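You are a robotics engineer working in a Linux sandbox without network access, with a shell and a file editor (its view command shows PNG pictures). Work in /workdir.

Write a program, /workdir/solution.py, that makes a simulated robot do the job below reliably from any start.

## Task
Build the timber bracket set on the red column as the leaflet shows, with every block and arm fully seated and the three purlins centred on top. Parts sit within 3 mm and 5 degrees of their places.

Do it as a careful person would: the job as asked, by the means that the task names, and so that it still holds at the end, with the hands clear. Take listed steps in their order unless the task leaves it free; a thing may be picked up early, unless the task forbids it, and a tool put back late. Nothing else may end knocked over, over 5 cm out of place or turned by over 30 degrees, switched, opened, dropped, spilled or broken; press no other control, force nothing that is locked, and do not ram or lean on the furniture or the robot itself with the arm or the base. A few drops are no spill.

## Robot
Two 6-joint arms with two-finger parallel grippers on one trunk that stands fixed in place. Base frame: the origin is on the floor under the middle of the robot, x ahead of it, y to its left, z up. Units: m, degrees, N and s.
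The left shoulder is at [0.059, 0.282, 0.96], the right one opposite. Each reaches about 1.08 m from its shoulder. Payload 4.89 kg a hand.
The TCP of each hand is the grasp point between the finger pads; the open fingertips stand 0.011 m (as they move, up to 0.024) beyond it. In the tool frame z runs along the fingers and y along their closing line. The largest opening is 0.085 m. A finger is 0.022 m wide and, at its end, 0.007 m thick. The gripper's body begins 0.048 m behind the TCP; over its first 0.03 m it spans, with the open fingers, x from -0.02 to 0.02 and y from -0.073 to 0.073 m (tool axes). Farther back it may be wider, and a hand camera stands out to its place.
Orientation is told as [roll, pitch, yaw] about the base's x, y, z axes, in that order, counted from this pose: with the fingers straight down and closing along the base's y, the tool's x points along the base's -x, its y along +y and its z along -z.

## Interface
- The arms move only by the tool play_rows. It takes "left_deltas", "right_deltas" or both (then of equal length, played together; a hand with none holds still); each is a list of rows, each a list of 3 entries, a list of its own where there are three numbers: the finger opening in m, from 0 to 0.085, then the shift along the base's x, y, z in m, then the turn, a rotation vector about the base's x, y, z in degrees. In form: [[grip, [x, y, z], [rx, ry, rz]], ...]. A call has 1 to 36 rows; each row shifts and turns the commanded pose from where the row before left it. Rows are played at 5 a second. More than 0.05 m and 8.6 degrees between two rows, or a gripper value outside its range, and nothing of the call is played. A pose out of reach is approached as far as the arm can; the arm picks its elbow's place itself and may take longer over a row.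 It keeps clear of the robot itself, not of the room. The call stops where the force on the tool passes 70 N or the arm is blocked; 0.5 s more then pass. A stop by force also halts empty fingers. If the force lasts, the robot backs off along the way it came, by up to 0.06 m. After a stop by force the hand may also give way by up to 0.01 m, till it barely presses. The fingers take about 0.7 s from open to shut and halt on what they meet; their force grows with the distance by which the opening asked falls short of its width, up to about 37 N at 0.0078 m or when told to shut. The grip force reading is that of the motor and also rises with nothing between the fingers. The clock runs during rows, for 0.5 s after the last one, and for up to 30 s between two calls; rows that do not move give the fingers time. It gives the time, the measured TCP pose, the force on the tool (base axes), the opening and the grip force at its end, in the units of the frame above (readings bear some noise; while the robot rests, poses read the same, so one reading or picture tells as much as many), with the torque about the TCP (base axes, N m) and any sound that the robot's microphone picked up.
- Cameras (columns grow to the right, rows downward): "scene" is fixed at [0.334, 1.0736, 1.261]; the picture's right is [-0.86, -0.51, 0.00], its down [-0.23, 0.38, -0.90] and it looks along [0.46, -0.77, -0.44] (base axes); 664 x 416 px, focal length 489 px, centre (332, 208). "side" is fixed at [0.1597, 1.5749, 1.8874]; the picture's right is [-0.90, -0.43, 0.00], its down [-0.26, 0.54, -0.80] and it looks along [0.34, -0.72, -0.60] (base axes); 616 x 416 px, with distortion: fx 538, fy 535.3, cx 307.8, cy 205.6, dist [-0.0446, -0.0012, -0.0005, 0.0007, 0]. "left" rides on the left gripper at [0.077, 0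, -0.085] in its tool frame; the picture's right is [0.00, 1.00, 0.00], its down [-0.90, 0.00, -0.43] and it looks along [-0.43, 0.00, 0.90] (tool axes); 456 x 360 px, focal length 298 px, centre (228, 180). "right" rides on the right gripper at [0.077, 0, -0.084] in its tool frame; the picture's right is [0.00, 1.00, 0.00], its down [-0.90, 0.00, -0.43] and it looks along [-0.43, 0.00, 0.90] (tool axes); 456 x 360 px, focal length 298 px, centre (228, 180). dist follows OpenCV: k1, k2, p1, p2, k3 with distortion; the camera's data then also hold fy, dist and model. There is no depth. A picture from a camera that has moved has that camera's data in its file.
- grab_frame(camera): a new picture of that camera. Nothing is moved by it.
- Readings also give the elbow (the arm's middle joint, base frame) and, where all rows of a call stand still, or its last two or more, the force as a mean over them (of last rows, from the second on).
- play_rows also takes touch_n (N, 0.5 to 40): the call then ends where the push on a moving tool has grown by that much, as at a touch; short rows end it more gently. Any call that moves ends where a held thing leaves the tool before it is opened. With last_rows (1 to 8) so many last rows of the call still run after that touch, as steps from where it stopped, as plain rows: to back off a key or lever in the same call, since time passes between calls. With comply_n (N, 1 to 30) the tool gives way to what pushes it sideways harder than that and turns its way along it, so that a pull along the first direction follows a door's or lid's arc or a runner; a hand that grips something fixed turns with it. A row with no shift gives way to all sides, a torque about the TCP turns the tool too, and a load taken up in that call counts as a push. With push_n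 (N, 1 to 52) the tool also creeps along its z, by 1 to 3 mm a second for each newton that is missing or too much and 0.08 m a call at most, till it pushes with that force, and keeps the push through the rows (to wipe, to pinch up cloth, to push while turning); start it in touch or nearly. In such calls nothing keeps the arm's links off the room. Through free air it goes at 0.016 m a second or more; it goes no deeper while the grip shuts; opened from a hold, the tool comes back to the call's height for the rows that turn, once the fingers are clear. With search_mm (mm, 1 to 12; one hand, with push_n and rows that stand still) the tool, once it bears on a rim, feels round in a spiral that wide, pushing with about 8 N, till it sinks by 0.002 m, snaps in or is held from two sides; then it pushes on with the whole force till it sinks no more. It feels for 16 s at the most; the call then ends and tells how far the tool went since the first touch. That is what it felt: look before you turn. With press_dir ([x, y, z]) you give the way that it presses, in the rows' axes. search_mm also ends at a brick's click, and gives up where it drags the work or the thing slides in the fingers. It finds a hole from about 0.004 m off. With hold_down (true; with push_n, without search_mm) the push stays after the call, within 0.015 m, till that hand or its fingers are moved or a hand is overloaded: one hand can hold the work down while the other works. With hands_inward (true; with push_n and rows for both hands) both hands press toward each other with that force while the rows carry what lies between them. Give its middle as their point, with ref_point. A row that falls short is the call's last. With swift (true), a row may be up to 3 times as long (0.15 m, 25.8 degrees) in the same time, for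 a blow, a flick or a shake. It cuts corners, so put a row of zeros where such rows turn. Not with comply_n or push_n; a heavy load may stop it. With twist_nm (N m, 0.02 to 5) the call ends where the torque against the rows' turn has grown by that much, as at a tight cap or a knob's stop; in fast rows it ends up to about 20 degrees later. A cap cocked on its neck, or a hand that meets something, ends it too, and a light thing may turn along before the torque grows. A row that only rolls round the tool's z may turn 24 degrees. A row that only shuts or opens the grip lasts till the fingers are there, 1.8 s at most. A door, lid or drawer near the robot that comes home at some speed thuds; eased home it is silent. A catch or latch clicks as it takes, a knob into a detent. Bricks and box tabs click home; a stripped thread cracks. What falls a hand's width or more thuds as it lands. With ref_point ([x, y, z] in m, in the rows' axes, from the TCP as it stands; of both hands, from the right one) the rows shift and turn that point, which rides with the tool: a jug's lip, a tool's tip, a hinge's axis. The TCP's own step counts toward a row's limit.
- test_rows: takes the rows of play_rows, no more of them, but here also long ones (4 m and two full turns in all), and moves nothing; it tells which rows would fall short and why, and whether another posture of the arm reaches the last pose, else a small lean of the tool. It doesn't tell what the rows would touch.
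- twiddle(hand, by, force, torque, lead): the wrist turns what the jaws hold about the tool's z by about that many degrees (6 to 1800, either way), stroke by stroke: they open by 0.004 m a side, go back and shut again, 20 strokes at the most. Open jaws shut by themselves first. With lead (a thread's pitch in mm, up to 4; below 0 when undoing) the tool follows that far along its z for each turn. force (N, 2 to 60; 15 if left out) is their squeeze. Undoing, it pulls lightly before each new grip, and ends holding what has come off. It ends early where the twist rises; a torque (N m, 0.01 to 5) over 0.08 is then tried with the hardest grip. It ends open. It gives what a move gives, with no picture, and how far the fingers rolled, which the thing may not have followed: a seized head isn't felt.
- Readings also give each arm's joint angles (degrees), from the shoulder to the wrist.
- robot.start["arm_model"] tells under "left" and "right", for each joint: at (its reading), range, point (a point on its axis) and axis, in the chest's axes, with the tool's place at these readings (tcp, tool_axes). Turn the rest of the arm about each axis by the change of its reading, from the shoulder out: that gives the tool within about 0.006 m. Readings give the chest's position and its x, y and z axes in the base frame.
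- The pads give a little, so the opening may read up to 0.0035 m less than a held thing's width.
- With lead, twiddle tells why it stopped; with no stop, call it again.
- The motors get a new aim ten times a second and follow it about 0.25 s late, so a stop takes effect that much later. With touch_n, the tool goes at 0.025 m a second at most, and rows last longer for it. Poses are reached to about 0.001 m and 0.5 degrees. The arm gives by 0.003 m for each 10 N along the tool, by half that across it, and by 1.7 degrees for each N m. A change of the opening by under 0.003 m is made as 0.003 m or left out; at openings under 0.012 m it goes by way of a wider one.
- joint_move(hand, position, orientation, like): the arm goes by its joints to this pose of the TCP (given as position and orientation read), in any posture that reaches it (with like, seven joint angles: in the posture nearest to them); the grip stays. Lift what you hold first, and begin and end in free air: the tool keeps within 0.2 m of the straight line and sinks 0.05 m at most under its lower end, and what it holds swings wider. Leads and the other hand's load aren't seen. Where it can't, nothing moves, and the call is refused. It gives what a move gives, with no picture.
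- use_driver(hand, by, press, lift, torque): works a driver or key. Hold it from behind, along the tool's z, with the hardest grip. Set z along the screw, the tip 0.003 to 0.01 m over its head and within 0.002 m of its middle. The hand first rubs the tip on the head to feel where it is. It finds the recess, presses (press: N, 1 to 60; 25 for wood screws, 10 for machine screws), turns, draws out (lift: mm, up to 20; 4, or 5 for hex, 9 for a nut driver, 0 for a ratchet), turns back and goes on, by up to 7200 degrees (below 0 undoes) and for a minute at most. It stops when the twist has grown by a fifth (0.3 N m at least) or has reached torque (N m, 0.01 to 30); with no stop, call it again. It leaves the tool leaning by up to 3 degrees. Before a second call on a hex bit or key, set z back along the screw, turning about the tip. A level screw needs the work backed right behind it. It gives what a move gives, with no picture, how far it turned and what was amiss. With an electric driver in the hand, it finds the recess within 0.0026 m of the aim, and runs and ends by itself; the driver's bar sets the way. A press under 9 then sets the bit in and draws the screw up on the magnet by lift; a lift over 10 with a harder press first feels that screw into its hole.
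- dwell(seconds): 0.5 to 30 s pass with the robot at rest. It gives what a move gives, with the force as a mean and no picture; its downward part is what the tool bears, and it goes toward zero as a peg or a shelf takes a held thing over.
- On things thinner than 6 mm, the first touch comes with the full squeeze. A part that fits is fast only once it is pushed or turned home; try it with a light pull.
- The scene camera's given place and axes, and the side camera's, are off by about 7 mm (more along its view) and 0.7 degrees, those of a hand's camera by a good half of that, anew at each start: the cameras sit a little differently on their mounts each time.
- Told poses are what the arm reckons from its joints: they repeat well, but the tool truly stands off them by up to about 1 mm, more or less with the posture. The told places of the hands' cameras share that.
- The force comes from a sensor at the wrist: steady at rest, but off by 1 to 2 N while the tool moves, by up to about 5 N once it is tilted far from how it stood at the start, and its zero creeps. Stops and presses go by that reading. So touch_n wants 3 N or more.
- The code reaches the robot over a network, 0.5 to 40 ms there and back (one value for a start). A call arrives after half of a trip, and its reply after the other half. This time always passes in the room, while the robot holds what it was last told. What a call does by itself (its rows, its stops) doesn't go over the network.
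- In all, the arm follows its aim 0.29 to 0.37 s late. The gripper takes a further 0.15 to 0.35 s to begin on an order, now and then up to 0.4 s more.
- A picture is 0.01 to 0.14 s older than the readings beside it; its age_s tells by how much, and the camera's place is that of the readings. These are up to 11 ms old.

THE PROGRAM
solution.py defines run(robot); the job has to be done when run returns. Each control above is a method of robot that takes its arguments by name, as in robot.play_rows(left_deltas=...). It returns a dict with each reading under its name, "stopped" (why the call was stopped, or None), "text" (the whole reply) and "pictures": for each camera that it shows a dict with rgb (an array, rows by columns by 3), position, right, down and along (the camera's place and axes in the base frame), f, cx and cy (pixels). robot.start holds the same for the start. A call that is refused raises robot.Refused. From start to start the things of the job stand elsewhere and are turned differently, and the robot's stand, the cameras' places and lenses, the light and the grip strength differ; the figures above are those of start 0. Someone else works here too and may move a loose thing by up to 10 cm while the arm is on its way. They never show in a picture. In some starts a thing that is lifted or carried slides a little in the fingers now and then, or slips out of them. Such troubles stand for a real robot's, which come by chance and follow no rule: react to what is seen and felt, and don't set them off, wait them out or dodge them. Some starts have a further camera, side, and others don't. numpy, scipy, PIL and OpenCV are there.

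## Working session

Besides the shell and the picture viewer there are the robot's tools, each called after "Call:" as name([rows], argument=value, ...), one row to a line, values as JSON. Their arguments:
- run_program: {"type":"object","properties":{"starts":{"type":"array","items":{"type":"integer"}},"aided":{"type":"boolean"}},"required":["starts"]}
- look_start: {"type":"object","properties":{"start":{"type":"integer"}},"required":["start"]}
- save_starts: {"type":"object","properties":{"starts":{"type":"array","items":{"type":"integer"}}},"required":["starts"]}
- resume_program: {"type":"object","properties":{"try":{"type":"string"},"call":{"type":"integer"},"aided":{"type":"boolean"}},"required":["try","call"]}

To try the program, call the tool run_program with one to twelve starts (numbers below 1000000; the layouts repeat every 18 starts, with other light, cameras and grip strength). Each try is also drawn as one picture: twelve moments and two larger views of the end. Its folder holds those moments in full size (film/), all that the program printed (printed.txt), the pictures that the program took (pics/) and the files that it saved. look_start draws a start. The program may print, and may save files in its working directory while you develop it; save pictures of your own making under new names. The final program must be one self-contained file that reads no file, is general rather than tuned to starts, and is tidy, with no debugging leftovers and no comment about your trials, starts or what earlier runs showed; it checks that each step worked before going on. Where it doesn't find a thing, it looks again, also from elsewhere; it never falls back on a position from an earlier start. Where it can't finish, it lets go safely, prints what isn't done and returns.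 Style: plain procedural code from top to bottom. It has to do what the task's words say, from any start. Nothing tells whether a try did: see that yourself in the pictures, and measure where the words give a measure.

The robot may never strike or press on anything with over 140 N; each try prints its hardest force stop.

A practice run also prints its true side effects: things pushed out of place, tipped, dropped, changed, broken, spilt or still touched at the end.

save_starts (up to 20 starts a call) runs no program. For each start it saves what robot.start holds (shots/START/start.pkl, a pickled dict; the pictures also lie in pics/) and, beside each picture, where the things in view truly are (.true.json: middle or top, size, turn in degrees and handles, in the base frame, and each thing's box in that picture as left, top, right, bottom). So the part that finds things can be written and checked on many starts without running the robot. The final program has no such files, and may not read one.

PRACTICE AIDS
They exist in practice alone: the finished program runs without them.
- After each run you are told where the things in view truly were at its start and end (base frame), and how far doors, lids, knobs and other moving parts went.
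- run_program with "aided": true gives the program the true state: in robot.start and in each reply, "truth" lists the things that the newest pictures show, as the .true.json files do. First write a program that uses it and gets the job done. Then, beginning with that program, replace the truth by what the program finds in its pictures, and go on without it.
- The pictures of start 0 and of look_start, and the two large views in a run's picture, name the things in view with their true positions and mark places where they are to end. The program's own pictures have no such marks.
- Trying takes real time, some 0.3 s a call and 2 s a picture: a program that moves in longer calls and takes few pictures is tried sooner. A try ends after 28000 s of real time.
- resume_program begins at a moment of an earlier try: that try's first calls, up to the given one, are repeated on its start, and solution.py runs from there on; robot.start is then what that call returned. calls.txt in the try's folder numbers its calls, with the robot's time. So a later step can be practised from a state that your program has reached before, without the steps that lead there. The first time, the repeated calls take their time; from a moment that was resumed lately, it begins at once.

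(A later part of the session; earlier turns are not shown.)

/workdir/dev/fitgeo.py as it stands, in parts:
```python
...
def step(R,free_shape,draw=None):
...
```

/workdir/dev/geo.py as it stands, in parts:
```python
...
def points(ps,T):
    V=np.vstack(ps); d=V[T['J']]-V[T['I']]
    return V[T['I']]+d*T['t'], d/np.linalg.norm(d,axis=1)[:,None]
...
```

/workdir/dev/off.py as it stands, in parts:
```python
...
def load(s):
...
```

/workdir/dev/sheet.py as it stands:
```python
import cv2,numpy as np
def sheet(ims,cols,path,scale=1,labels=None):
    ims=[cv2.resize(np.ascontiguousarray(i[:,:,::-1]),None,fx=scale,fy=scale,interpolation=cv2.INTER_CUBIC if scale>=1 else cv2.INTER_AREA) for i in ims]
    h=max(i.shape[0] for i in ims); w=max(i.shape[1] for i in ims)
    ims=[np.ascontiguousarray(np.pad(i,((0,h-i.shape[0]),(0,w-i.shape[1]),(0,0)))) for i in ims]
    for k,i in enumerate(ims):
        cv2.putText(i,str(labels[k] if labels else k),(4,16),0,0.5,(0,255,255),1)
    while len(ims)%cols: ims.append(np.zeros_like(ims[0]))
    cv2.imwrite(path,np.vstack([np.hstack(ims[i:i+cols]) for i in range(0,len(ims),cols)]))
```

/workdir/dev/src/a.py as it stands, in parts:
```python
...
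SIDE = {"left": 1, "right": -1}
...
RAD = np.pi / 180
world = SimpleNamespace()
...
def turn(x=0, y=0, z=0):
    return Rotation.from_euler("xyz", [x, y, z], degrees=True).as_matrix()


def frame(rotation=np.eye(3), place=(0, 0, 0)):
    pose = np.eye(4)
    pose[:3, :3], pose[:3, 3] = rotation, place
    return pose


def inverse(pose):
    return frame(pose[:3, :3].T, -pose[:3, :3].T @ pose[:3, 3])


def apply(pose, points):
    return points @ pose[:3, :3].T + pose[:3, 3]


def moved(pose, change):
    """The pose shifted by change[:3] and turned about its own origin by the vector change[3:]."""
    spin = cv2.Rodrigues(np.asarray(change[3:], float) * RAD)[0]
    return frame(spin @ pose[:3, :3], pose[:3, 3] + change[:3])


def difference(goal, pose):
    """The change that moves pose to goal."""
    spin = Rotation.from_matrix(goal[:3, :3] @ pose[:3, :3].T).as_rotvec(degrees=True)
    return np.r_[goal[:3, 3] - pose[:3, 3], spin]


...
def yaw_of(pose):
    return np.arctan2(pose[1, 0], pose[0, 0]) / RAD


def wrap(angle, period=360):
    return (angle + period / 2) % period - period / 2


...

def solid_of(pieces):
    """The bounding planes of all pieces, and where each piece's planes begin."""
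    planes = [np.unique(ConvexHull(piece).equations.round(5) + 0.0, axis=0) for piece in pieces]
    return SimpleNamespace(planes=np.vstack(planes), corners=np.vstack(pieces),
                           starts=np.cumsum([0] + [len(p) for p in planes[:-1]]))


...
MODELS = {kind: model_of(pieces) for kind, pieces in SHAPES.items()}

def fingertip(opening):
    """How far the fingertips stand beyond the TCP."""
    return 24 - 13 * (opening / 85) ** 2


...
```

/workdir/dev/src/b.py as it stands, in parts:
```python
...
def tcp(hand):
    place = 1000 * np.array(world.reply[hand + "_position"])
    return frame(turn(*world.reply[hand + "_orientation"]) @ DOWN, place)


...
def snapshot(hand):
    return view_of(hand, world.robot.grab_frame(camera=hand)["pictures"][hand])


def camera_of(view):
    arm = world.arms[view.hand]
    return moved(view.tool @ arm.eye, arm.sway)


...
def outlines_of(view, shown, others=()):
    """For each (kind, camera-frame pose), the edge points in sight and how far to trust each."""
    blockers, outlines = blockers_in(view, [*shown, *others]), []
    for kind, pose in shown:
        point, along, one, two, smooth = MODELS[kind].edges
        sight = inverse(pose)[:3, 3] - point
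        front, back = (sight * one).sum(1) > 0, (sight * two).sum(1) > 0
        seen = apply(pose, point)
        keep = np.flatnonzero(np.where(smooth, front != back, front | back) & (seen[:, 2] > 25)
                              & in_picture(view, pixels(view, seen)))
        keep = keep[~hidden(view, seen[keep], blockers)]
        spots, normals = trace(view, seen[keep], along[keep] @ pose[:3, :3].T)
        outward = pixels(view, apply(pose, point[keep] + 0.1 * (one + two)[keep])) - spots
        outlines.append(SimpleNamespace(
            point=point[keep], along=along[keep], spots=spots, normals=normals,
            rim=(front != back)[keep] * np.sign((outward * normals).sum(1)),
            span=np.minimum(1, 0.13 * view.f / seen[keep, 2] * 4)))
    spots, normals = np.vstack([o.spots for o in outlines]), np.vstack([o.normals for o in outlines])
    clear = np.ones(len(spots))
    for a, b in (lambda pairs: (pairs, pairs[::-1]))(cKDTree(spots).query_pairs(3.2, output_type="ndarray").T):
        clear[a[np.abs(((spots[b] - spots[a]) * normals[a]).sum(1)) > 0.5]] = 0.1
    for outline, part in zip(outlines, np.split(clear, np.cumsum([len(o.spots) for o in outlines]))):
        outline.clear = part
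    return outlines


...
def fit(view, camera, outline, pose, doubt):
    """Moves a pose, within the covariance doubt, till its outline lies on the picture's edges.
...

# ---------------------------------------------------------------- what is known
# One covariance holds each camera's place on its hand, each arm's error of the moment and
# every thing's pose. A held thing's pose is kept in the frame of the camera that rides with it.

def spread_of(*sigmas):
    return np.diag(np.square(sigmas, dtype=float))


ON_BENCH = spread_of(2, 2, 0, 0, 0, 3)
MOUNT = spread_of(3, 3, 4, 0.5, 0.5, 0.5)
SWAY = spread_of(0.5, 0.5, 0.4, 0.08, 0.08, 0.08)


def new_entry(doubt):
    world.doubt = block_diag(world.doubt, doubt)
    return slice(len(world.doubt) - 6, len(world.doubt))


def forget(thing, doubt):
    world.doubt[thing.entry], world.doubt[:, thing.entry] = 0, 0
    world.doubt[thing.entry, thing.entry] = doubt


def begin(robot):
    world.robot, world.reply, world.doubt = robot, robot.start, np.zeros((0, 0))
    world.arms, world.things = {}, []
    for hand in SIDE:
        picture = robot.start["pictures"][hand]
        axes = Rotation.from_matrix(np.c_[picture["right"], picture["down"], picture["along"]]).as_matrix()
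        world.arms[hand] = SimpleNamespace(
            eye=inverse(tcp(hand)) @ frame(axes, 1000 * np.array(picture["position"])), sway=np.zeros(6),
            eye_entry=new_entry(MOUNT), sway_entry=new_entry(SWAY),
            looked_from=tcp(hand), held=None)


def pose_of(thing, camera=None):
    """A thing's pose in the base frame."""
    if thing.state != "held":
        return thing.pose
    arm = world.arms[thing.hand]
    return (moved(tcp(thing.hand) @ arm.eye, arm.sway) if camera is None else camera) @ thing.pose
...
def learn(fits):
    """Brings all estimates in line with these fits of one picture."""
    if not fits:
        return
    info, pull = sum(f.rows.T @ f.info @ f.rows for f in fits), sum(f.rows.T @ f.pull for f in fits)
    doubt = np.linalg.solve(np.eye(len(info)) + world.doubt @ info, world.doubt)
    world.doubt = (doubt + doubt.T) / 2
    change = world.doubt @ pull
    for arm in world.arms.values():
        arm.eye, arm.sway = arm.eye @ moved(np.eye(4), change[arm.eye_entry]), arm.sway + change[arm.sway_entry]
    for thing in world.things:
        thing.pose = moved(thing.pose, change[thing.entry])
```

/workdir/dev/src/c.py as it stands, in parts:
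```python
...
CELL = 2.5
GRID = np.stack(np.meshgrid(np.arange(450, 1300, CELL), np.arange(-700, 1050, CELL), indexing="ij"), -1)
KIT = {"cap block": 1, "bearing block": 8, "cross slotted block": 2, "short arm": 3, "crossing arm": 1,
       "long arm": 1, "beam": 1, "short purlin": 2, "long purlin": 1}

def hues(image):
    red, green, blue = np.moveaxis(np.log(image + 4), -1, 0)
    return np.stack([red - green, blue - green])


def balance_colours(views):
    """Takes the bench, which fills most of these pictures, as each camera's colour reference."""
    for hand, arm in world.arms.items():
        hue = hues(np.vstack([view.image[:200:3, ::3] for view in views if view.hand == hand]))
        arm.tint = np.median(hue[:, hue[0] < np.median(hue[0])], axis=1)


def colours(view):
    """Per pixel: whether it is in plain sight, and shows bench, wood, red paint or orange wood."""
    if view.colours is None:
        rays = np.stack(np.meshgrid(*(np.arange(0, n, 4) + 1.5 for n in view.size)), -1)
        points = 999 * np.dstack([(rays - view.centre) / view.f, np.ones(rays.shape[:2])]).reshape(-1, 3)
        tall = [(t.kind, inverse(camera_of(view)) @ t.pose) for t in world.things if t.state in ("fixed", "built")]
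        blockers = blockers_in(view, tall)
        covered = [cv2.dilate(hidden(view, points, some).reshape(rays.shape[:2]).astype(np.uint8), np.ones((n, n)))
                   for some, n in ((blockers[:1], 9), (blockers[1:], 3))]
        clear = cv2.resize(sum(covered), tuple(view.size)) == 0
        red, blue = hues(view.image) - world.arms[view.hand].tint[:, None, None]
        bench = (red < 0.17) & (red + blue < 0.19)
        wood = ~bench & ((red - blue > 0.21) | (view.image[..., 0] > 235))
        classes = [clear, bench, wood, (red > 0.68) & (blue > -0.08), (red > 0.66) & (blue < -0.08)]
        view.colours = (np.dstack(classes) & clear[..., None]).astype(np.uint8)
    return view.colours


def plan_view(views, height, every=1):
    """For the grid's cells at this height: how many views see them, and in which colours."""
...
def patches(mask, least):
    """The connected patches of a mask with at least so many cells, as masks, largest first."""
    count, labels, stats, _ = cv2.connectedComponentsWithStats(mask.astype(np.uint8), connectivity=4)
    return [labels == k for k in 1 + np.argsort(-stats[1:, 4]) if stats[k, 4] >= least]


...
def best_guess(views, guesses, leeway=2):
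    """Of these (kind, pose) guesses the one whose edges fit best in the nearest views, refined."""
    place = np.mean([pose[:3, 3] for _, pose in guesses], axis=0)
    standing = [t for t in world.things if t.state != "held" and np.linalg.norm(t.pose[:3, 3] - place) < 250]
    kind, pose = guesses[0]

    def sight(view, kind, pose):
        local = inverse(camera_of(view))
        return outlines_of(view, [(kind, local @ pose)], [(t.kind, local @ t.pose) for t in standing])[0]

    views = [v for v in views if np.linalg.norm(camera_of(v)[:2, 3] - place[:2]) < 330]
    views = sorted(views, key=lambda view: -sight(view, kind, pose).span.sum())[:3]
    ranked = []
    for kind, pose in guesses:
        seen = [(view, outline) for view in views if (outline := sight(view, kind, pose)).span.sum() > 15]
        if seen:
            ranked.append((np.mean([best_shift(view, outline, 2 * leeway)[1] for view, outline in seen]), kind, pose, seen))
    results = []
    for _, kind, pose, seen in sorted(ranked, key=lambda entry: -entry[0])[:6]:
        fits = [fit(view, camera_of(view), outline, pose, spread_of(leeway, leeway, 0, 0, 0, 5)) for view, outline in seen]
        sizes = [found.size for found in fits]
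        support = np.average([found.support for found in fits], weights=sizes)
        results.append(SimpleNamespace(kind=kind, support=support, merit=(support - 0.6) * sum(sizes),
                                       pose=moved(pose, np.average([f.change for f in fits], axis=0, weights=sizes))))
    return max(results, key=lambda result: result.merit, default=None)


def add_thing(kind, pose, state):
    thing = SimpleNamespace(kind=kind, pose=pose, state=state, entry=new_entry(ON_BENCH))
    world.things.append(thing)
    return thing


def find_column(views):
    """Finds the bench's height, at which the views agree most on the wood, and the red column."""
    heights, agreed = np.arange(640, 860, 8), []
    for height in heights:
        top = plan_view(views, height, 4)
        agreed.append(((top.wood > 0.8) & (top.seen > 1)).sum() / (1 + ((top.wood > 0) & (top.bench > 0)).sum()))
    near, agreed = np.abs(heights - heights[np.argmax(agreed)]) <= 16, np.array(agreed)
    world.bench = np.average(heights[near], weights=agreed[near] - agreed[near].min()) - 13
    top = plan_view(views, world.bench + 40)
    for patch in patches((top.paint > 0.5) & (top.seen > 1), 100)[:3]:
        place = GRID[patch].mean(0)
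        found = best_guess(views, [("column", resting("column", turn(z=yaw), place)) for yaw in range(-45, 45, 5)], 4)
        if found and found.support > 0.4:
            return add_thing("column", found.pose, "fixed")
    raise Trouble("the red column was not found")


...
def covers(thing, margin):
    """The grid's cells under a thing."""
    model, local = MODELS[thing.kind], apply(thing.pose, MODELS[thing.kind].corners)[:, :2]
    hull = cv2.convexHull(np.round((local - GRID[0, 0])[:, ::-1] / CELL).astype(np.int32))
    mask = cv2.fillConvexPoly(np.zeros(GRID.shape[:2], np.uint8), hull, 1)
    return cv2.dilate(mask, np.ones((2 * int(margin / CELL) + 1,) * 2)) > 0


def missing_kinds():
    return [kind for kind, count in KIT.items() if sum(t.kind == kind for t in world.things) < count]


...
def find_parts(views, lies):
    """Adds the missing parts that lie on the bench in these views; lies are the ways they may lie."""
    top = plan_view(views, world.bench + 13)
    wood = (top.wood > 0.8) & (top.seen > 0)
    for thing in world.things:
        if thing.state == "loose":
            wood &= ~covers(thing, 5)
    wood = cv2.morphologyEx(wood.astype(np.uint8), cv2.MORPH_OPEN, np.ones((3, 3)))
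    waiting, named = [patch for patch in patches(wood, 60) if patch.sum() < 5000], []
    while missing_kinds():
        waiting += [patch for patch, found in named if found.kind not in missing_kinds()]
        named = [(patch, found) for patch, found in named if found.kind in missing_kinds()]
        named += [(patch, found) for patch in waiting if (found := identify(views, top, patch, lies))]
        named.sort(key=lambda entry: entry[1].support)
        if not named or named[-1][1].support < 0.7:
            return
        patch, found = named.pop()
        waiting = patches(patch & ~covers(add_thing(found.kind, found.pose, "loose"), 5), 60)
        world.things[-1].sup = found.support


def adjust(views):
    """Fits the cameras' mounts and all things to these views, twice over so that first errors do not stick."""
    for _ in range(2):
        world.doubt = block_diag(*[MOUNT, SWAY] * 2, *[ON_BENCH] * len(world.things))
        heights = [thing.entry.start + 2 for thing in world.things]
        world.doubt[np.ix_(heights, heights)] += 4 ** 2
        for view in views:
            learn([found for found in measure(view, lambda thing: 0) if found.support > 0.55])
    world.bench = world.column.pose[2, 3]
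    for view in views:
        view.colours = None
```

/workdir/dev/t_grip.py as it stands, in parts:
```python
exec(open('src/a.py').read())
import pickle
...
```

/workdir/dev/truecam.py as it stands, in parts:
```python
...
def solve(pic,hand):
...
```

View /workdir/dev/a.png

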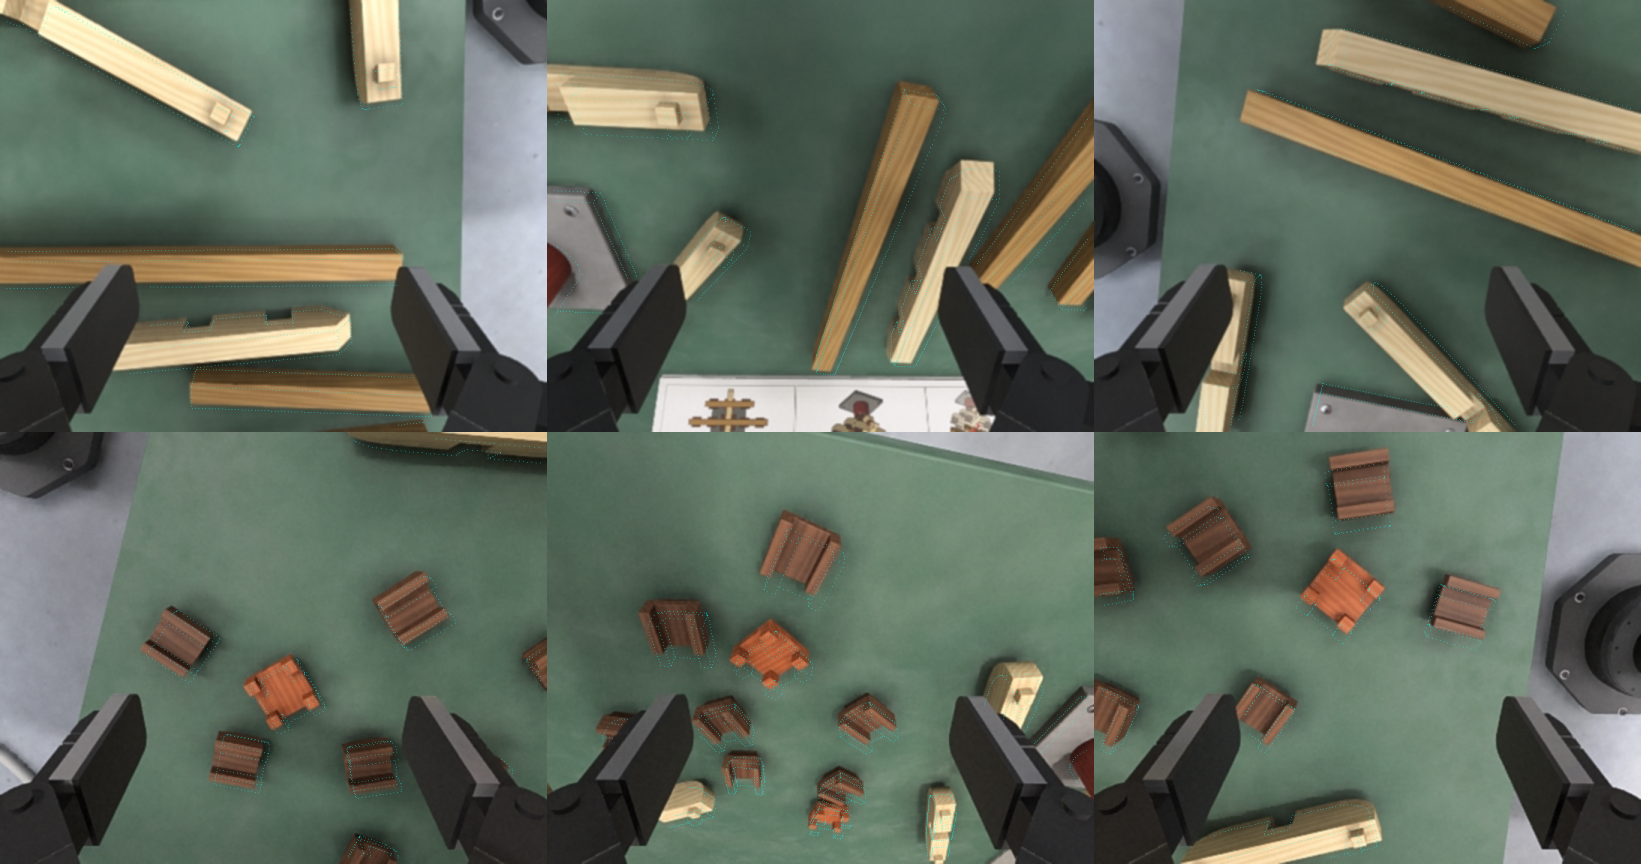

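```bash
cd /workdir/runs && ls 00[3-8]_start0; for d in 005 006 007 008; do echo "== $d"; wc -l ${d}_start0/printed.txt; head -c 2500 ${d}_start0/printed.txt; done; python3 - <<'E'
import pickle,numpy as np
for s in range(18):
    d=pickle.load(open(f'/workdir/shots/{s}/start.pkl','rb'))
    print(s,d['chest position'],np.round(d['chest axes'][0],4),end=' | ')
print(d['arm_model']['left'])
E
```

```text
003_start0:
calls.txt
film
film.png
pics
printed.txt
shots.pkl
solution.py

004_start0:
calls.txt
film
film.png
pics
printed.txt
shots.pkl
solution.py

005_start0:
calls.txt
film
film.png
pics
printed.txt
shots.pkl
solution.py

006_start0:
calls.txt
film
film.png
log.pkl
pics
printed.txt
solution.py

007_start0:
calls.txt
film
film.png
log.pkl
pics
printed.txt
solution.py

008_start0:
calls.txt
film
film.png
log.pkl
pics
printed.txt
solution.py
== 005
82 005_start0/printed.txt
arrive 2.8 [0.8199, 0.1598, 0.8994] [0.0, 0.0, 0.0] [0.0, 0.4, 0.2] [-0.03, 0.0, -0.01] 0.0853 0.2 None
still 4.0 [0.8198, 0.1599, 0.8995] [0.0, 0.0, 0.0] [-0.2, 0.1, -0.3] [0.0, -0.01, -0.01] 0.0853 0.2 None
still 5.2 [0.8198, 0.1598, 0.8995] [0.0, 0.0, 0.0] [-0.3, 0.3, -0.3] [-0.03, -0.03, -0.02] 0.0853 0.0 None
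still 6.3 [0.8198, 0.1599, 0.8995] [0.0, 0.0, 0.0] [-0.3, -0.1, -0.2] [0.03, -0.04, -0.01] 0.0853 0.2 None
[0.0002, 0, 0] 7.5 [0.8198, 0.1598, 0.8995] [0.0, 0.0, 0.0] [-0.1, 0.2, -0.2] [-0.02, -0.02, 0.0] 0.0853 0.0 None
[0.0002, 0, 0] 8.7 [0.8198, 0.1598, 0.8995] [0.0, 0.0, 0.0] [-0.3, 0.0, -0.1] [0.01, -0.03, -0.02] 0.0853 0.0 None
[0.0002, 0, 0] 9.9 [0.8207, 0.1603, 0.8994] [0.0, 0.0, 0.0] [0.1, 0.1, 0.0] [0.0, 0.01, -0.01] 0.0853 0.0 None
[0.0002, 0, 0] 11.1 [0.8207, 0.1603, 0.8995] [0.0, 0.0, 0.0] [-0.1, -0.1, 0.0] [0.02, -0.02, -0.01] 0.0853 0.1 None
[0.0002, 0, 0] 12.2 [0.8207, 0.1602, 0.8995] [0.0, 0.0, 0.0] [-0.4, -0.1, -0.2] [0.02, -0.07, 0.0] 0.0853 0.1 None
[-0.0002, 0, 0] 13.4 [0.8207, 0.1602, 0.8995] [0.0, 0.0, 0.0] [-0.1, 0.0, 0.2] [0.01, -0.02, -0.02] 0.0853 0.1 None
[-0.0002, 0, 0] 14.6 [0.8207, 0.1602, 0.8995] [0.0, 0.0, 0.0] [-0.3, -0.4, 0.1] [0.06, -0.04, -0.01] 0.0853 0.0 None
[-0.0002, 0, 0] 15.8 [0.8207, 0.1603, 0.8995] [0.0, 0.0, 0.0] [-0.2, -0.4, -0.1] [0.06, -0.03, -0.01] 0.0853 0.0 None
[-0.0002, 0, 0] 16.9 [0.8199, 0.16, 0.8995] [0.0, 0.0, 0.0] [0.0, -0.2, 0.0] [0.04, -0.01, -0.03] 0.0853 0.0 None
[-0.0002, 0, 0] 18.1 [0.82, 0.16, 0.8995] [0.0, 0.0, 0.0] [-0.1, -0.2, -0.4] [0.04, -0.03, -0.02] 0.0853 0.0 None
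[0, 0.0002, 0] 19.3 [0.8199, 0.16, 0.8995] [0.0, 0.0, 0.0] [0.4, -0.2, -0.4] [0.05, 0.05, -0.03] 0.0853 0.0 None
[0, 0.0002, 0] 20.5 [0.82, 0.16, 0.8995] [0.0, 0.0, 0.0] [0.4, -0.1, -0.1] [0.03, 0.04, -0.03] 0.0853 0.0 None
[0, 0.0002, 0] 21.7 [0.82, 0.16, 0.8995] [0.0, 0.0, 0.0] [0.2, -0.2, 0.1] [0.05, 0.01, -0.03] 0.0853 0.1 None
[0, 0.0002, 0] 22.8 [0.8203, 0.1614, 0.8995] [0.0, 0.0, 0.0] [0.1, 0.1, 0.3] [0.01, 0.01, -0.02] 0.0853 0.1 None
[0, -0.0002, 0] 24.0 [0.8203, 0.1614, 0.8994] [0.0, 0.0, 0.0] [0.0, 0.1, 0.1] [0.02, -0.02, -0.02] 0.0853 0.0 None
[0, -0.0002, 0] 25.2 [0.8199, 0.1598, 0.8994] [0.0, 0.0, 0.0] [0.5, 0.1, 0.1] [-0.01, 0.07, 0.0] 0.0853 0.1 None
[0, -0.0002, 0] 26.4 [0.82, 0.1598, 0.8995] [0.0, 0.0, 0.0] [0.5, -0.2, 0.0] [0.04, 0.09, 0.0] 0.0853 0.1 None
[0, -0.0002, 0] 27.6 [0.82, 0.1598, 0.8994] [0.0, 0.0, 0.0] [0.3, -0.1, -0.1] [0.02, 0.05, 0.0] 0.0853 0.1 None
[0, 0, -0.0003] 28.7 [0.82, 0== 006
0 006_start0/printed.txt
== 007
0 007_start0/printed.txt
== 008
0 008_start0/printed.txt
0 [0.0002, 0.0, 0.9599] [ 1.e+00 -4.e-04  0.e+00] | 1 [-0.0002, 0.0, 0.96] [ 1.e+00 -4.e-04  0.e+00] | 2 [0.0001, 0.0001, 0.96] [1. 0. 0.] | 3 [-0.0001, -0.0001, 0.9599] [ 1.e+00 -4.e-04  0.e+00] | 4 [-0.0, -0.0001, 0.9599] [ 1.e+00 -4.e-04  0.e+00] | 5 [-0.0002, -0.0, 0.96] [ 1.e+00 -4.e-04  0.e+00] | 6 [0.0001, -0.0001, 0.9599] [ 1.e+00 -4.e-04  0.e+00] | 7 [-0.0001, 0.0001, 0.9601] [1. 0. 0.] | 8 [0.0, -0.0001, 0.9599] [1. 0. 0.] | 9 [-0.0001, -0.0001, 0.96] [1. 0. 0.] | 10 [0.0, 0.0001, 0.9601] [1. 0. 0.] | 11 [-0.0001, 0.0001, 0.9602] [ 1.e+00 -4.e-04  0.e+00] | 12 [0.0001, -0.0, 0.96] [ 1.e+00 -4.e-04  0.e+00] | 13 [0.0, -0.0, 0.9599] [ 1.e+00 -4.e-04  0.e+00] | 14 [-0.0001, -0.0002, 0.96] [1. 0. 0.] | 15 [0.0002, -0.0002, 0.96] [1. 0. 0.] | 16 [-0.0, 0.0001, 0.9601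] [ 1.e+00 -4.e-04  0.e+00] | 17 [-0.0001, 0.0001, 0.9602] [1. 0. 0.] | {'at': [14.75, 6.43, 0.0, 96.28, 102.67, 90.02, 14.75], 'range': [[-170.0, 170.0], [-95.0, 112.0], [0.0, 0.0], [2.0, 164.0], [-66.0, 273.0], [-170.0, 170.0], [-175.0, 175.0]], 'point': [[0.06, 0.42, 0.0], [0.0249, 0.2865, 0.0], [0.0249, 0.2865, 0.0], [0.1043, 0.4011, 0.4223], [0.4741, 0.3038, 0.3361], [0.4417, 0.1809, 0.3361], [0.5384, 0.1555, 0.236]], 'axis': [[0.0, 0.0, -1.0], [0.2546, 0.9671, 0.0], [0.0, 0.0, 0.0], [0.2546, 0.9671, 0.0], [-0.2546, -0.9671, 0.0], [0.9671, -0.2546, -0.0008], [0.0007, -0.0006, 1.0]], 'slides': [False, False, False, False, False, False, False], 'tcp': [0.5383, 0.1556, 0.0939], 'tool_axes': [[-1.0, 0.0001, 0.0007], [0.0001, 1.0, 0.0006], [-0.0007, 0.0006, -1.0]]}
```

```bash
cd /workdir/runs && for d in 006 007 008; do echo "== $d"; sed -n '/^def run/,$p' ${d}_start0/solution.py; done; cat ../dev/q.py; cat ../dev/base.py
```

```text
== 006
def run(robot):
    S.last = robot.start
    log = []
    Z = [0, 0, 0]
    cmd = np.zeros(6)
    def step(tag, d, still=2, **kw):
        d = np.array(d, float)
        cmd[:] += d
        r = S.last = robot.play_rows(left_deltas=[[0.085, (d[:3] / 1000).tolist(), d[3:].tolist()]] + [[0.085, Z, Z]] * still, **kw)
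        log.append((tag, cmd.copy(), {k: v for k, v in r.items() if k != "pictures"}))
    settle(robot, "left", [0.82, 0.16, 0.90], rpy(0, 0, 0))
    step("zero", np.zeros(6))
    for a in (0, 1, 2):
        for s in [0.25] * 14 + [-0.25] * 14:
            step("axis%d" % a, np.eye(6)[a] * s)
    for a in (3, 5):
        for s in [0.15] * 8 + [-0.15] * 8:
            step("axis%d" % a, np.eye(6)[a] * s)
    rng = np.random.default_rng(0)
    for i in range(25):
        t = np.r_[rng.uniform(-1.5, 1.5, 2), 0, 0, 0, rng.uniform(-1, 1)]
        step("away", [0, 0, 8, 0, 0, 0], 0)
        step("land", t - cmd)
    pickle.dump(log, open("log.pkl", "wb"))
== 007
def run(robot):
    S.last = robot.start
    log = []
    Z = [0, 0, 0]
    cmd = np.zeros(6)
    def note(tag):
        pic = robot.grab_frame(camera="left")["pictures"]["left"]
        log.append((tag, cmd.copy(), {k: v for k, v in S.last.items() if k != "pictures"}, pic))
    def step(tag, d, still=2, lift=0, **kw):
        d = np.array(d, float)
        cmd[:] += d
        up = [[0.085, [0, 0, lift / 1000], Z]] if lift else []
        S.last = robot.play_rows(left_deltas=up + [[0.085, ((d[:3] - [0, 0, lift]) / 1000).tolist(), d[3:].tolist()]] + [[0.085, Z, Z]] * still, **kw)
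        note(tag)
    settle(robot, "left", [0.82, 0.16, 0.87], rpy(0, 0, 0))
    step("zero", np.zeros(6))
    for i in range(8): step("plain", [0.3, 0, 0, 0, 0, 0.15])
    for i in range(7): step("touch", [-0.3, 0, 0, 0, 0, -0.15], touch_n=8)
    for i in range(7): step("comply", [0.3, 0, 0, 0, 0, 0.15], comply_n=10)
    for i in range(8): step("land", [-0.3, 0, 0, 0, 0, -0.15], still=4, lift=8)
    for i in range(3): step("down", [0, 0, -8.3, 0, 0, 0], still=4)
    cmd[:] = 0
    for i in range(8):
        try:
            S.last = robot.joint_move(hand="left", position=[0.82 + cmd[0] / 1000, 0.16, 0.87], orientation=[0, 0, cmd[5]])
            note("joint")
        except robot.Refused as e:
            print(e)
        cmd[:] += [0.3, 0, 0, 0, 0, 0.15]
    pickle.dump(log, open("log.pkl", "wb"))
== 008
def run(robot):
    S.last = robot.start
    log = []
    cmd = np.zeros(6)
    rng = np.random.default_rng(1)
    def play(tag, rows, still=4, **kw):
        rows = [np.array(d, float) for d in rows] + [np.zeros(6)] * still
        cmd[:] += np.sum(rows, 0)
        S.last = robot.play_rows(left_deltas=[[0.085, (d[:3] / 1000).tolist(), d[3:].tolist()] for d in rows], **kw)
        if tag:
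            pic = robot.grab_frame(camera="left")["pictures"]["left"]
            log.append((tag, cmd.copy(), {k: v for k, v in S.last.items() if k != "pictures"}, pic))
    def delta():
        return np.r_[rng.uniform(-.6, .6, 2), 0, 0, 0, rng.uniform(-.5, .5)] - cmd
    settle(robot, "left", [0.82, 0.16, 0.87], rpy(0, 0, 0))
    play("zero", [np.zeros(6)])
    z = np.eye(6)[2]
    for i in range(10): play("updown", [8 * z, delta() - 8 * z])
    for i in range(10): play("upfirst", [delta() + 20 * z, -20 * z])
    w = np.array([0, 0, 8, 0, 0, 5])
    for i in range(10): play("twist", [w, delta() - w])
    w = np.array([5, 3, 0, 0, 0, 0])
    for i in range(10): play("side", [w, delta() - w])
    for i in range(10):
        d = delta()
        play("slow", [10 * z, 0 * z, 0 * z] + [(d - 10 * z) / 7] * 7)
    for i in range(6): play("purez", [10 * z, 0 * z, 0 * z] + [-2 * z] * 5)
    pickle.dump(log, open("log.pkl", "wb"))
from geo import *
np.set_printoptions(precision=2,suppress=True,linewidth=200)
sh=pickle.load(open('geo.pkl','rb')); P,O,E,K,intr=pickle.load(open('fit.pkl','rb'))
for hand in ('left','right'):
    A=[];b=[];ks=[];Ts=[]
    for k,(tag,h,r,pic) in enumerate(sh):
        if h!=hand: continue
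        T=Tm(Rot.from_euler('xyz',r[h+'_orientation'],degrees=True).as_matrix()@DOWN,np.array(r[h+'_position'])*1000)
        A.append(np.c_[T[:3,:3],np.eye(3)]); b.append(campose(pic)[:3,3]-T[:3,3]); ks.append(k); Ts.append(T)
    x=np.linalg.lstsq(np.vstack(A),np.concatenate(b),rcond=None)[0]; print(hand,x)
    for k,a,bb,T in list(zip(ks,A,b,Ts))[:24]: print(k,T[:3,3],sh[k][2][hand+'_orientation'],bb-a@x,K[k,:3],np.degrees(K[k,3:]))
import numpy as np, cv2, pickle
from scipy.spatial.transform import Rotation as Rot
DOWN = np.diag([-1.0, 1.0, -1.0])
def pose(r, hand):
    return np.array(r[hand + "_position"]), Rot.from_euler("xyz", r[hand + "_orientation"], degrees=True).as_matrix() @ DOWN
def rpy(a, b, c):
    return Rot.from_euler("xyz", [a, b, c], degrees=True).as_matrix() @ DOWN
def rows_to(p0, R0, p1, R1, grip, step=0.04, turn=8.0):
    rv = Rot.from_matrix(R1 @ R0.T).as_rotvec(degrees=True)
    n = int(max(1, np.ceil(np.linalg.norm(p1 - p0) / step), np.ceil(np.linalg.norm(rv) / turn)))
    return [[grip, ((p1 - p0) / n).tolist(), (rv / n).tolist()] for _ in range(n)]
class S: last = None
def go(robot, hand, p, R, grip=0.085, **kw):
    p0, R0 = pose(S.last, hand)
    rows = rows_to(p0, R0, np.array(p, float), R, grip)
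    for i in range(0, len(rows), 36):
        S.last = robot.play_rows(**{hand + "_deltas": rows[i:i + 36]}, **kw)
    return S.last
def look_pose(target, dist, yaw, elev):
    """camera looks at target from dist; elev = angle of the view from straight down (toward tool -x)"""
    R = Rot.from_euler("z", yaw, degrees=True).as_matrix() @ rpy(0, -(elev - 25.5), 0)
    cam = np.array(target) - dist * (R @ np.array([-0.431, 0, 0.902]))
    return cam - R @ np.array([0.077, 0, -0.085]), R
def settle(robot, hand, p, R, grip=0.085, n=4):
    p0, R0 = pose(S.last, hand)
    rows = rows_to(p0, R0, np.array(p, float), R, grip) + [[grip, [0, 0, 0], [0, 0, 0]]] * n
    for i in range(0, len(rows), 36):
        S.last = robot.play_rows(**{hand + "_deltas": rows[i:i + 36]})
    return S.last
```

```bash
cd /workdir/dev && df -h /workdir | tail -1 && python3 - <<'E'
s=open('src/a.py').read()
old=s[s.index('def solid_of(pieces):'):s.index('def solid_of(pieces):')]
s=s.replace('''

def solid_of(pieces):''','''
# The leaflet's order: the kind, its x, y, z and yaw on the column, and how deep its joint is.
STEPS = [
    ("cap block", 0, 0, 60, 0, 11),
    ("short arm", 0, 0, 84, 90, 15),
    ("crossing arm", 0, 0, 84, 0, 30),
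    *[("bearing block", 0, y, 114, 90, 7) for y in (62, -62)],
    *[("cross slotted block", x, 0, 114, 0, 7) for x in (62, -62)],
    *[("short arm", x, 0, 128, 90, 9) for x in (62, -62)],
    ("long arm", 0, 0, 128, 90, 9),
    ("beam", 0, 0, 128, 0, 30),
    *[("bearing block", end * x, end * y, 158, 90, 7) for x, y in ((62, 62), (62, -62), (0, 120)) for end in (1, -1)],
    *[("short purlin", x, 0, 172, 90, 9) for x in (62, -62)],
    ("long purlin", 0, 0, 172, 90, 9),
]


def solid_of(pieces):''')
s=s.replace('''def fingertip(opening):''','''def likenesses(kind):
    """The turns about its own middle that leave a part looking the same."""
    middle = frame(place=(MODELS[kind].low + MODELS[kind].high) / 2)
    yaws = range(0, 360, 90 if kind in ("cap block", "cross slotted block") else 180)
    rolls = range(0, 360, 90 if "purlin" in kind else 360)
    return [middle @ frame(turn(x=roll, z=yaw)) @ inverse(middle) for yaw in yaws for roll in rolls]


def fingertip(opening):''')
open('src/a.py','w').write(s)

s=open('src/b.py').read()
s=s.replace('''    return moved(view.tool @ arm.eye, arm.sway)
''','''    return moved(view.tool, arm.sway) @ arm.eye
''')
s=s.replace('''    for a, b in (lambda pairs: (pairs, pairs[::-1]))(cKDTree(spots).query_pairs(3.2, output_type="ndarray").T):
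''','''    pairs = cKDTree(spots).query_pairs(3.2, output_type="ndarray").T
    for a, b in (pairs, pairs[::-1]):
''')
s=s[:s.index('# ---------------------------------------------------------------- what is known')]
s+='''# ---------------------------------------------------------------- what is known
# One covariance holds each camera's place on its hand, each arm's error of the moment (its sway)
# and every thing's pose. A held thing's pose is kept in the tool frame.

def spread_of(*sigmas):
    return np.diag(np.square(sigmas, dtype=float))


MOUNT = spread_of(3, 3, 4, 0.5, 0.5, 0.5)
SWAY = spread_of(0.5, 0.5, 0.4, 0.08, 0.08, 0.08)
ON_BENCH = spread_of(2, 2, 0, 0, 0, 3)
LEEWAY = {"fixed": spread_of(0, 0, 0, 0, 0, 0), "loose": spread_of(1.5, 1.5, 0, 0, 0, 2),
          "built": spread_of(0.6, 0.6, 0.6, 1, 1, 1.5), "held": spread_of(2, 0.2, 2, 0.2, 4, 0.2)}


def begin(robot):
    world.robot, world.reply, world.arms = robot, robot.start, {}
    entries = (slice(k, k + 6) for k in range(0, 999, 6))
    for hand in SIDE:
        picture = robot.start["pictures"][hand]
        axes = Rotation.from_matrix(np.c_[picture["right"], picture["down"], picture["along"]]).as_matrix()
        world.arms[hand] = SimpleNamespace(
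            eye=inverse(tcp(hand)) @ frame(axes, 1000 * np.array(picture["position"])), sway=np.zeros(6),
            eye_entry=next(entries), sway_entry=next(entries), looked_from=tcp(hand), held=None, tint=None)
    world.things = [SimpleNamespace(kind=kind, state="lost", pose=np.eye(4), entry=next(entries))
                    for kind in ["column"] + [step[0] for step in STEPS]]
    world.column = world.things[0]
    doubt_all()


def doubt_all():
    world.doubt = block_diag(*[MOUNT, SWAY] * 2, *[ON_BENCH] * len(world.things))
    heights = [thing.entry.start + 2 for thing in world.things]
    world.doubt[np.ix_(heights, heights)] += 4 ** 2


def things(*states):
    return [thing for thing in world.things if thing.state in states]


def standing():
    return things("fixed", "loose", "built")


def tool_of(hand):
    """Where the tool truly stands."""
    return moved(tcp(hand), world.arms[hand].sway)


def pose_of(thing):
    return tool_of(thing.hand) @ thing.pose if thing.state == "held" else thing.pose


def lever(pose, pivot):
    """The change of a pose that comes with a change of the pivot that carries it."""
    rows = np.eye(6)
    rows[:3, 3:] = np.cross(np.eye(3), pose[:3, 3] - pivot[:3, 3]).T * RAD
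    return rows


def axes_of(pose):
    return block_diag(pose[:3, :3], pose[:3, :3])


def restate(thing, state, pose, rows, doubt):
    """Gives a thing a new pose, whose error is rows times all present errors plus a doubt of its own."""
    change = np.eye(len(world.doubt))
    change[thing.entry] = rows
    world.doubt = change @ world.doubt @ change.T
    world.doubt[thing.entry, thing.entry] += doubt
    thing.state, thing.pose = state, pose


def note_standing(thing, state, pose, doubt):
    """Notes that a thing rests at this pose; its height is as well known as the column's."""
    rows = np.zeros((6, len(world.doubt)))
    rows[2, world.column.entry.start + 2] = 1
    if thing.state == "held":
        world.arms[thing.hand].held = None
    restate(thing, state, pose, rows, doubt)


def note_held(thing, hand):
    """Notes that a thing is gripped: the pads centre it and lay its sides along themselves."""
    arm, tool, model = world.arms[hand], tool_of(hand), MODELS[thing.kind]
    rows = np.zeros((6, len(world.doubt)))
    rows[:, thing.entry], rows[:, arm.sway_entry] = axes_of(tool).T, -axes_of(tool).T @ lever(thing.pose, tool)
    rows[1::2] = 0
    pose = inverse(tool) @ thing.pose
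    across = pose[:3, np.abs(pose[1, :3]).argmax()]
    pose = moved(pose, np.r_[0, 0, 0, np.cross(across, [0, np.sign(across[1]), 0]) / RAD])
    pose[1, 3] -= apply(pose, (model.low + model.high) / 2)[1]
    restate(thing, "held", pose, rows, spread_of(0.6, 0.2, 0.2, 0.2, 0.3, 0.25))
    arm.held, thing.hand = thing, hand


def measure(view, slack=0):
    """Fits every thing in sight; slack widens the search while the cameras' mounts are unsure."""
    arm = world.arms[view.hand]
    travel = difference(view.tool, arm.looked_from)
    kept = 0.97 * np.exp(-np.linalg.norm(travel[:3]) / 400 - np.linalg.norm(travel[3:]) / 200)
    arm.sway, arm.looked_from = kept * arm.sway, view.tool
    world.doubt[arm.sway_entry] *= kept
    world.doubt[:, arm.sway_entry] *= kept
    world.doubt[arm.sway_entry, arm.sway_entry] += (1 - kept ** 2) * SWAY
    camera, fits = camera_of(view), []
    near = [t for t in world.things if t is arm.held
            or t.state not in ("held", "lost") and np.linalg.norm(t.pose[:3, 3] - camera[:3, 3]) < 520]
    shown = [(thing.kind, inverse(camera) @ pose_of(thing)) for thing in near]
    for thing, outline in zip(near, outlines_of(view, shown) if near else []):
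        if outline.span.sum() < 20:
            continue
        pose, rows = pose_of(thing), np.zeros((6, len(world.doubt)))
        rows[:, arm.eye_entry] = -lever(pose, camera) @ axes_of(camera)
        if thing is arm.held:
            rows[:, thing.entry] = axes_of(view.tool)
        else:
            rows[:, thing.entry], rows[:, arm.sway_entry] = np.eye(6), -lever(pose, view.tool)
        doubt, leeway = rows @ world.doubt @ rows.T, rows[:, thing.entry] @ LEEWAY[thing.state] @ rows[:, thing.entry].T
        found = fit(view, camera, outline, pose, doubt + leeway + spread_of(slack, slack, slack, 0, 0, 0))
        unmoved = doubt @ np.linalg.solve(np.eye(6) + found.info @ doubt, found.pull)
        found.thing, found.rows, found.surprise = thing, rows, found.pull @ (found.change - unmoved)
        fits.append(found)
    return fits


def learn(fits):
    """Brings all estimates in line with these fits of one picture."""
    if not fits:
        return
    info, pull = sum(f.rows.T @ f.info @ f.rows for f in fits), sum(f.rows.T @ f.pull for f in fits)
    doubt = np.linalg.solve(np.eye(len(info)) + world.doubt @ info, world.doubt)
    world.doubt = (doubt + doubt.T) / 2
    change = world.doubt @ pull
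    for arm in world.arms.values():
        arm.eye, arm.sway = arm.eye @ moved(np.eye(4), change[arm.eye_entry]), arm.sway + change[arm.sway_entry]
    for thing in world.things:
        thing.pose = moved(thing.pose, change[thing.entry])
    world.bench = world.column.pose[2, 3]


def look(hand):
    """Takes a picture and learns from it. Gives the fits of the things in sight."""
    fits = measure(snapshot(hand))
    good = [found for found in fits if found.support > 0.6]
    for found in good:
        if found.surprise > 60:
            world.doubt[found.thing.entry, found.thing.entry] += LEEWAY[found.thing.state]
    learn(good)
    return fits


def seen(thing, fits):
    """The thing's fit, if the picture bears it out."""
    return next((found for found in fits if found.thing is thing and found.support > 0.6), None)
'''
open('src/b.py','w').write(s)

s=open('src/c.py').read()
s=s[:s.index('KIT = {')]+s[s.index('\n\ndef hues'):]
s=s.replace('''        tall = [(t.kind, inverse(camera_of(view)) @ t.pose) for t in world.things if t.state in ("fixed", "built")]''',
'''        tall = [(t.kind, inverse(camera_of(view)) @ t.pose) for t in things("fixed", "built")]''')
s=s.replace('''    standing = [t for t in world.things if t.state != "held" and np.linalg.norm(t.pose[:3, 3] - place) < 250]''',
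'''    others = [t for t in standing() if np.linalg.norm(t.pose[:3, 3] - place) < 250]''').replace('for t in standing])[0]','for t in others])[0]')
s=s[:s.index('def add_thing')]+s[s.index('def find_column'):]
s=s.replace('''            return add_thing("column", found.pose, "fixed")''','''            return note_standing(world.column, "fixed", found.pose, ON_BENCH)''')
s=s.replace('''    return [kind for kind, count in KIT.items() if sum(t.kind == kind for t in world.things) < count]''','''    return sorted({thing.kind for thing in things("lost")})''')
s=s.replace('''    for thing in world.things:
        if thing.state == "loose":
            wood &= ~covers(thing, 5)''','''    for thing in things("loose"):
        wood &= ~covers(thing, 5)''')
s=s.replace('''        waiting = patches(patch & ~covers(add_thing(found.kind, found.pose, "loose"), 5), 60)
        world.things[-1].sup = found.support
''','''        thing = next(thing for thing in things("lost") if thing.kind == found.kind)
        note_standing(thing, "loose", found.pose, ON_BENCH)
        waiting = patches(patch & ~covers(thing, 5), 60)
''')
s=s[:s.index('def adjust(views):')]+'''def adjust(views):
    """Fits the cameras' mounts and all things to these views, twice over so that first errors do not stick."""
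    for slack in (3, 1):
        doubt_all()
        for view in views:
            learn([found for found in measure(view, slack) if found.support > 0.6])
    for view in views:
        view.colours = None


def chart_bench(views):
    """Notes the free bench. Whatever else stands on it counts as a slope that rises like the leaflet."""
    top = plan_view(views, world.bench)
    free = top.bench > 0.2
    for thing in standing():
        free |= covers(thing, 10)
    free = cv2.morphologyEx(free.astype(np.uint8), cv2.MORPH_CLOSE, np.ones((5, 5)))
    world.free = cv2.morphologyEx(free, cv2.MORPH_OPEN, np.ones((9, 9))) > 0
    row = np.arange(len(GRID))[:, None]
    last = np.maximum.accumulate(np.where(world.free, row, -1))
    rise = np.where((last < 0) | world.free, 0, np.minimum(10 + 1.3 * CELL * (row - last), 260))
    world.rise = cv2.dilate(rise, np.ones((3, 3)))


def cell_of(points):
    cells = np.clip(np.round((points[..., :2] - GRID[0, 0]) / CELL).astype(int), 0, np.array(GRID.shape[:2]) - 1)
    return cells[..., 0], cells[..., 1]
'''
open('src/c.py','w').write(s)
E
cat > t3.py <<'E'
from off import *
def truth(s):
    return json.load(open(f'/workdir/shots/{s}/pics/000_scene.true.json'))['things']
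def analyse(s):
    t0=time.time(); allv=load(s); vs=[v for v in allv if v.tag=='survey']
    balance_colours(vs); find_column(vs); b0=world.bench; t1=time.time()
    adjust(vs); b1=world.bench
    find_parts(vs,[np.eye(3)]); t2=time.time()
    miss=missing_kinds(); sups=[]
    adjust([v for v in allv if v.tag!='survey']+vs)
    su=[]
    for v in allv:
        fs=measure(v); sups+=[f.support for f in fs]; su+=[f.surprise for f in fs]; learn(fs)
    chart_bench(vs)
    err=[]
    for t in truth(s):
        c=np.array(t['centre'][:2])*1000; m=min(world.things,key=lambda x:np.linalg.norm(x.pose[:2,3]-c))
        ok=m.kind.split()[0] in t['name'].split() or m.kind in t['name']
        err.append([*(m.pose[:2,3]-c),wrap(yaw_of(m.pose)-t['yaw'],90 if m.kind[0]=='c' and 'block' in m.kind else 180)])
        if not ok or np.abs(err[-1]).max()>2.5: print('  BAD',t['name'],m.kind,np.array(err[-1]))
    print(s,'bench %.1f %.2f'%(b0,world.bench),'col',world.column.pose[:2,3],'%.2f'%yaw_of(world.column.pose),'miss',miss,np.percentile(sups,[2,10,50]),np.percentile(su,[50,90,100]),'err',np.mean(err,0),np.std(err,0),'t %.1f %.1f %.1f'%(t1-t0,t2-t1,time.time()-t2),flush=True)
    pickle.dump({k:v for k,v in vars(world).items() if k!='robot'},open(f'w{s}.pkl','wb'))
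    return allv
if __name__=='__main__':
    for s in eval(sys.argv[1]): analyse(s)
E
export OMP_NUM_THREADS=1 OPENBLAS_NUM_THREADS=1; python3 t3.py "range(0,16,2)" > o1.txt & cd /workdir/dev; python3 t3.py "range(1,16,2)" > o2.txt; wait; cat o1.txt o2.txt
```

```text
/dev/vda        252G  2.0G   80G   3% /
0 bench 737.2 739.59 col [819.96 159.57] 0.01 miss [] [0.79 0.88 0.96] [0.36 1.04 9.35] err [-0.26 -0.29 -0.17] [0.27 0.38 0.27] t 1.2 4.7 3.5
2 bench 734.7 738.88 col [769.66  59.66] -0.03 miss [] [0.78 0.85 0.95] [0.47 1.3  2.91] err [-0.14 -0.44 -0.01] [0.29 0.3  0.39] t 1.3 4.7 4.2
4 bench 738.0 739.76 col [819.99 109.49] 0.09 miss [] [0.81 0.88 0.97] [0.6  1.71 3.18] err [-0.03 -0.14 -0.07] [0.32 0.36 0.36] t 1.5 4.5 4.3
6 bench 737.6 740.30 col [769.78  59.99] -0.00 miss [] [0.82 0.88 0.96] [0.55 1.61 4.28] err [-0.13  0.16  0.04] [0.27 0.27 0.2 ] t 1.3 4.9 4.0
8 bench 739.4 739.83 col [769.65  10.2 ] -0.06 miss [] [0.74 0.84 0.93] [0.61 1.57 2.58] err [-0.02  0.07 -0.09] [0.35 0.29 0.3 ] t 1.5 5.2 4.0
10 bench 738.6 739.57 col [769.78  60.65] -0.04 miss [] [0.77 0.89 0.97] [0.58 1.64 4.01] err [-0.12  0.26 -0.07] [0.45 0.57 0.36] t 1.5 5.3 4.2
12 bench 737.3 739.54 col [769.56  59.8 ] -0.02 miss [] [0.82 0.89 0.97] [0.43 1.16 4.13] err [-0.33 -0.22  0.07] [0.37 0.28 0.36] t 1.4 4.5 4.2
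14 bench 740.5 739.68 col [819.96  10.08] -0.05 miss [] [0.74 0.82 0.94] [0.34 0.89 5.28] err [-0.1   0.22 -0.07] [0.39 0.25 0.33] t 1.5 4.7 4.6
1 bench 741.2 739.19 col [819.94  10.36] 0.01 miss [] [0.78 0.9  0.97] [0.41 1.35 3.52] err [-0.05  0.41  0.02] [0.22 0.27 0.25] t 1.3 3.9 3.6
3 bench 742.6 739.75 col [769.89 159.71] 0.02 miss [] [0.74 0.83 0.95] [0.26 1.16 2.21] err [-0.18  0.31  0.02] [0.34 0.31 0.38] t 1.2 4.1 3.8
5 bench 741.8 739.34 col [820.23 109.84] -0.02 miss [] [0.82 0.89 0.97] [0.36 1.09 3.66] err [0.23 0.05 0.08] [0.32 0.37 0.27] t 1.4 4.6 4.1
7 bench 743.7 739.44 col [770.08 109.82] 0.08 miss [] [0.81 0.87 0.95] [ 0.89  2.86 13.53] err [ 0.18 -0.35  0.13] [0.46 0.37 0.37] t 1.5 4.7 4.4
9 bench 746.5 740.12 col [769.98  59.68] -0.02 miss [] [0.83 0.91 0.97] [0.74 2.16 4.33] err [ 0.   -0.52 -0.03] [0.32 0.38 0.3 ] t 1.5 5.5 4.1
11 bench 737.4 739.61 col [769.67   9.43] -0.11 miss [] [0.79 0.84 0.94] [0.37 1.16 4.69] err [-0.27 -0.41 -0.2 ] [0.43 0.26 0.3 ] t 1.5 5.3 4.3
13 bench 743.4 739.88 col [819.87 109.43] -0.02 miss [] [0.83 0.87 0.95] [0.41 1.36 2.71] err [-0.23 -0.33 -0.12] [0.34 0.36 0.24] t 1.5 4.4 4.3
15 bench 742.8 738.89 col [769.77 -39.64] 0.07 miss [] [0.74 0.85 0.94] [0.46 1.45 8.77] err [0.19 0.55 0.01] [0.33 0.32 0.45] t 1.5 6.1 3.9
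```

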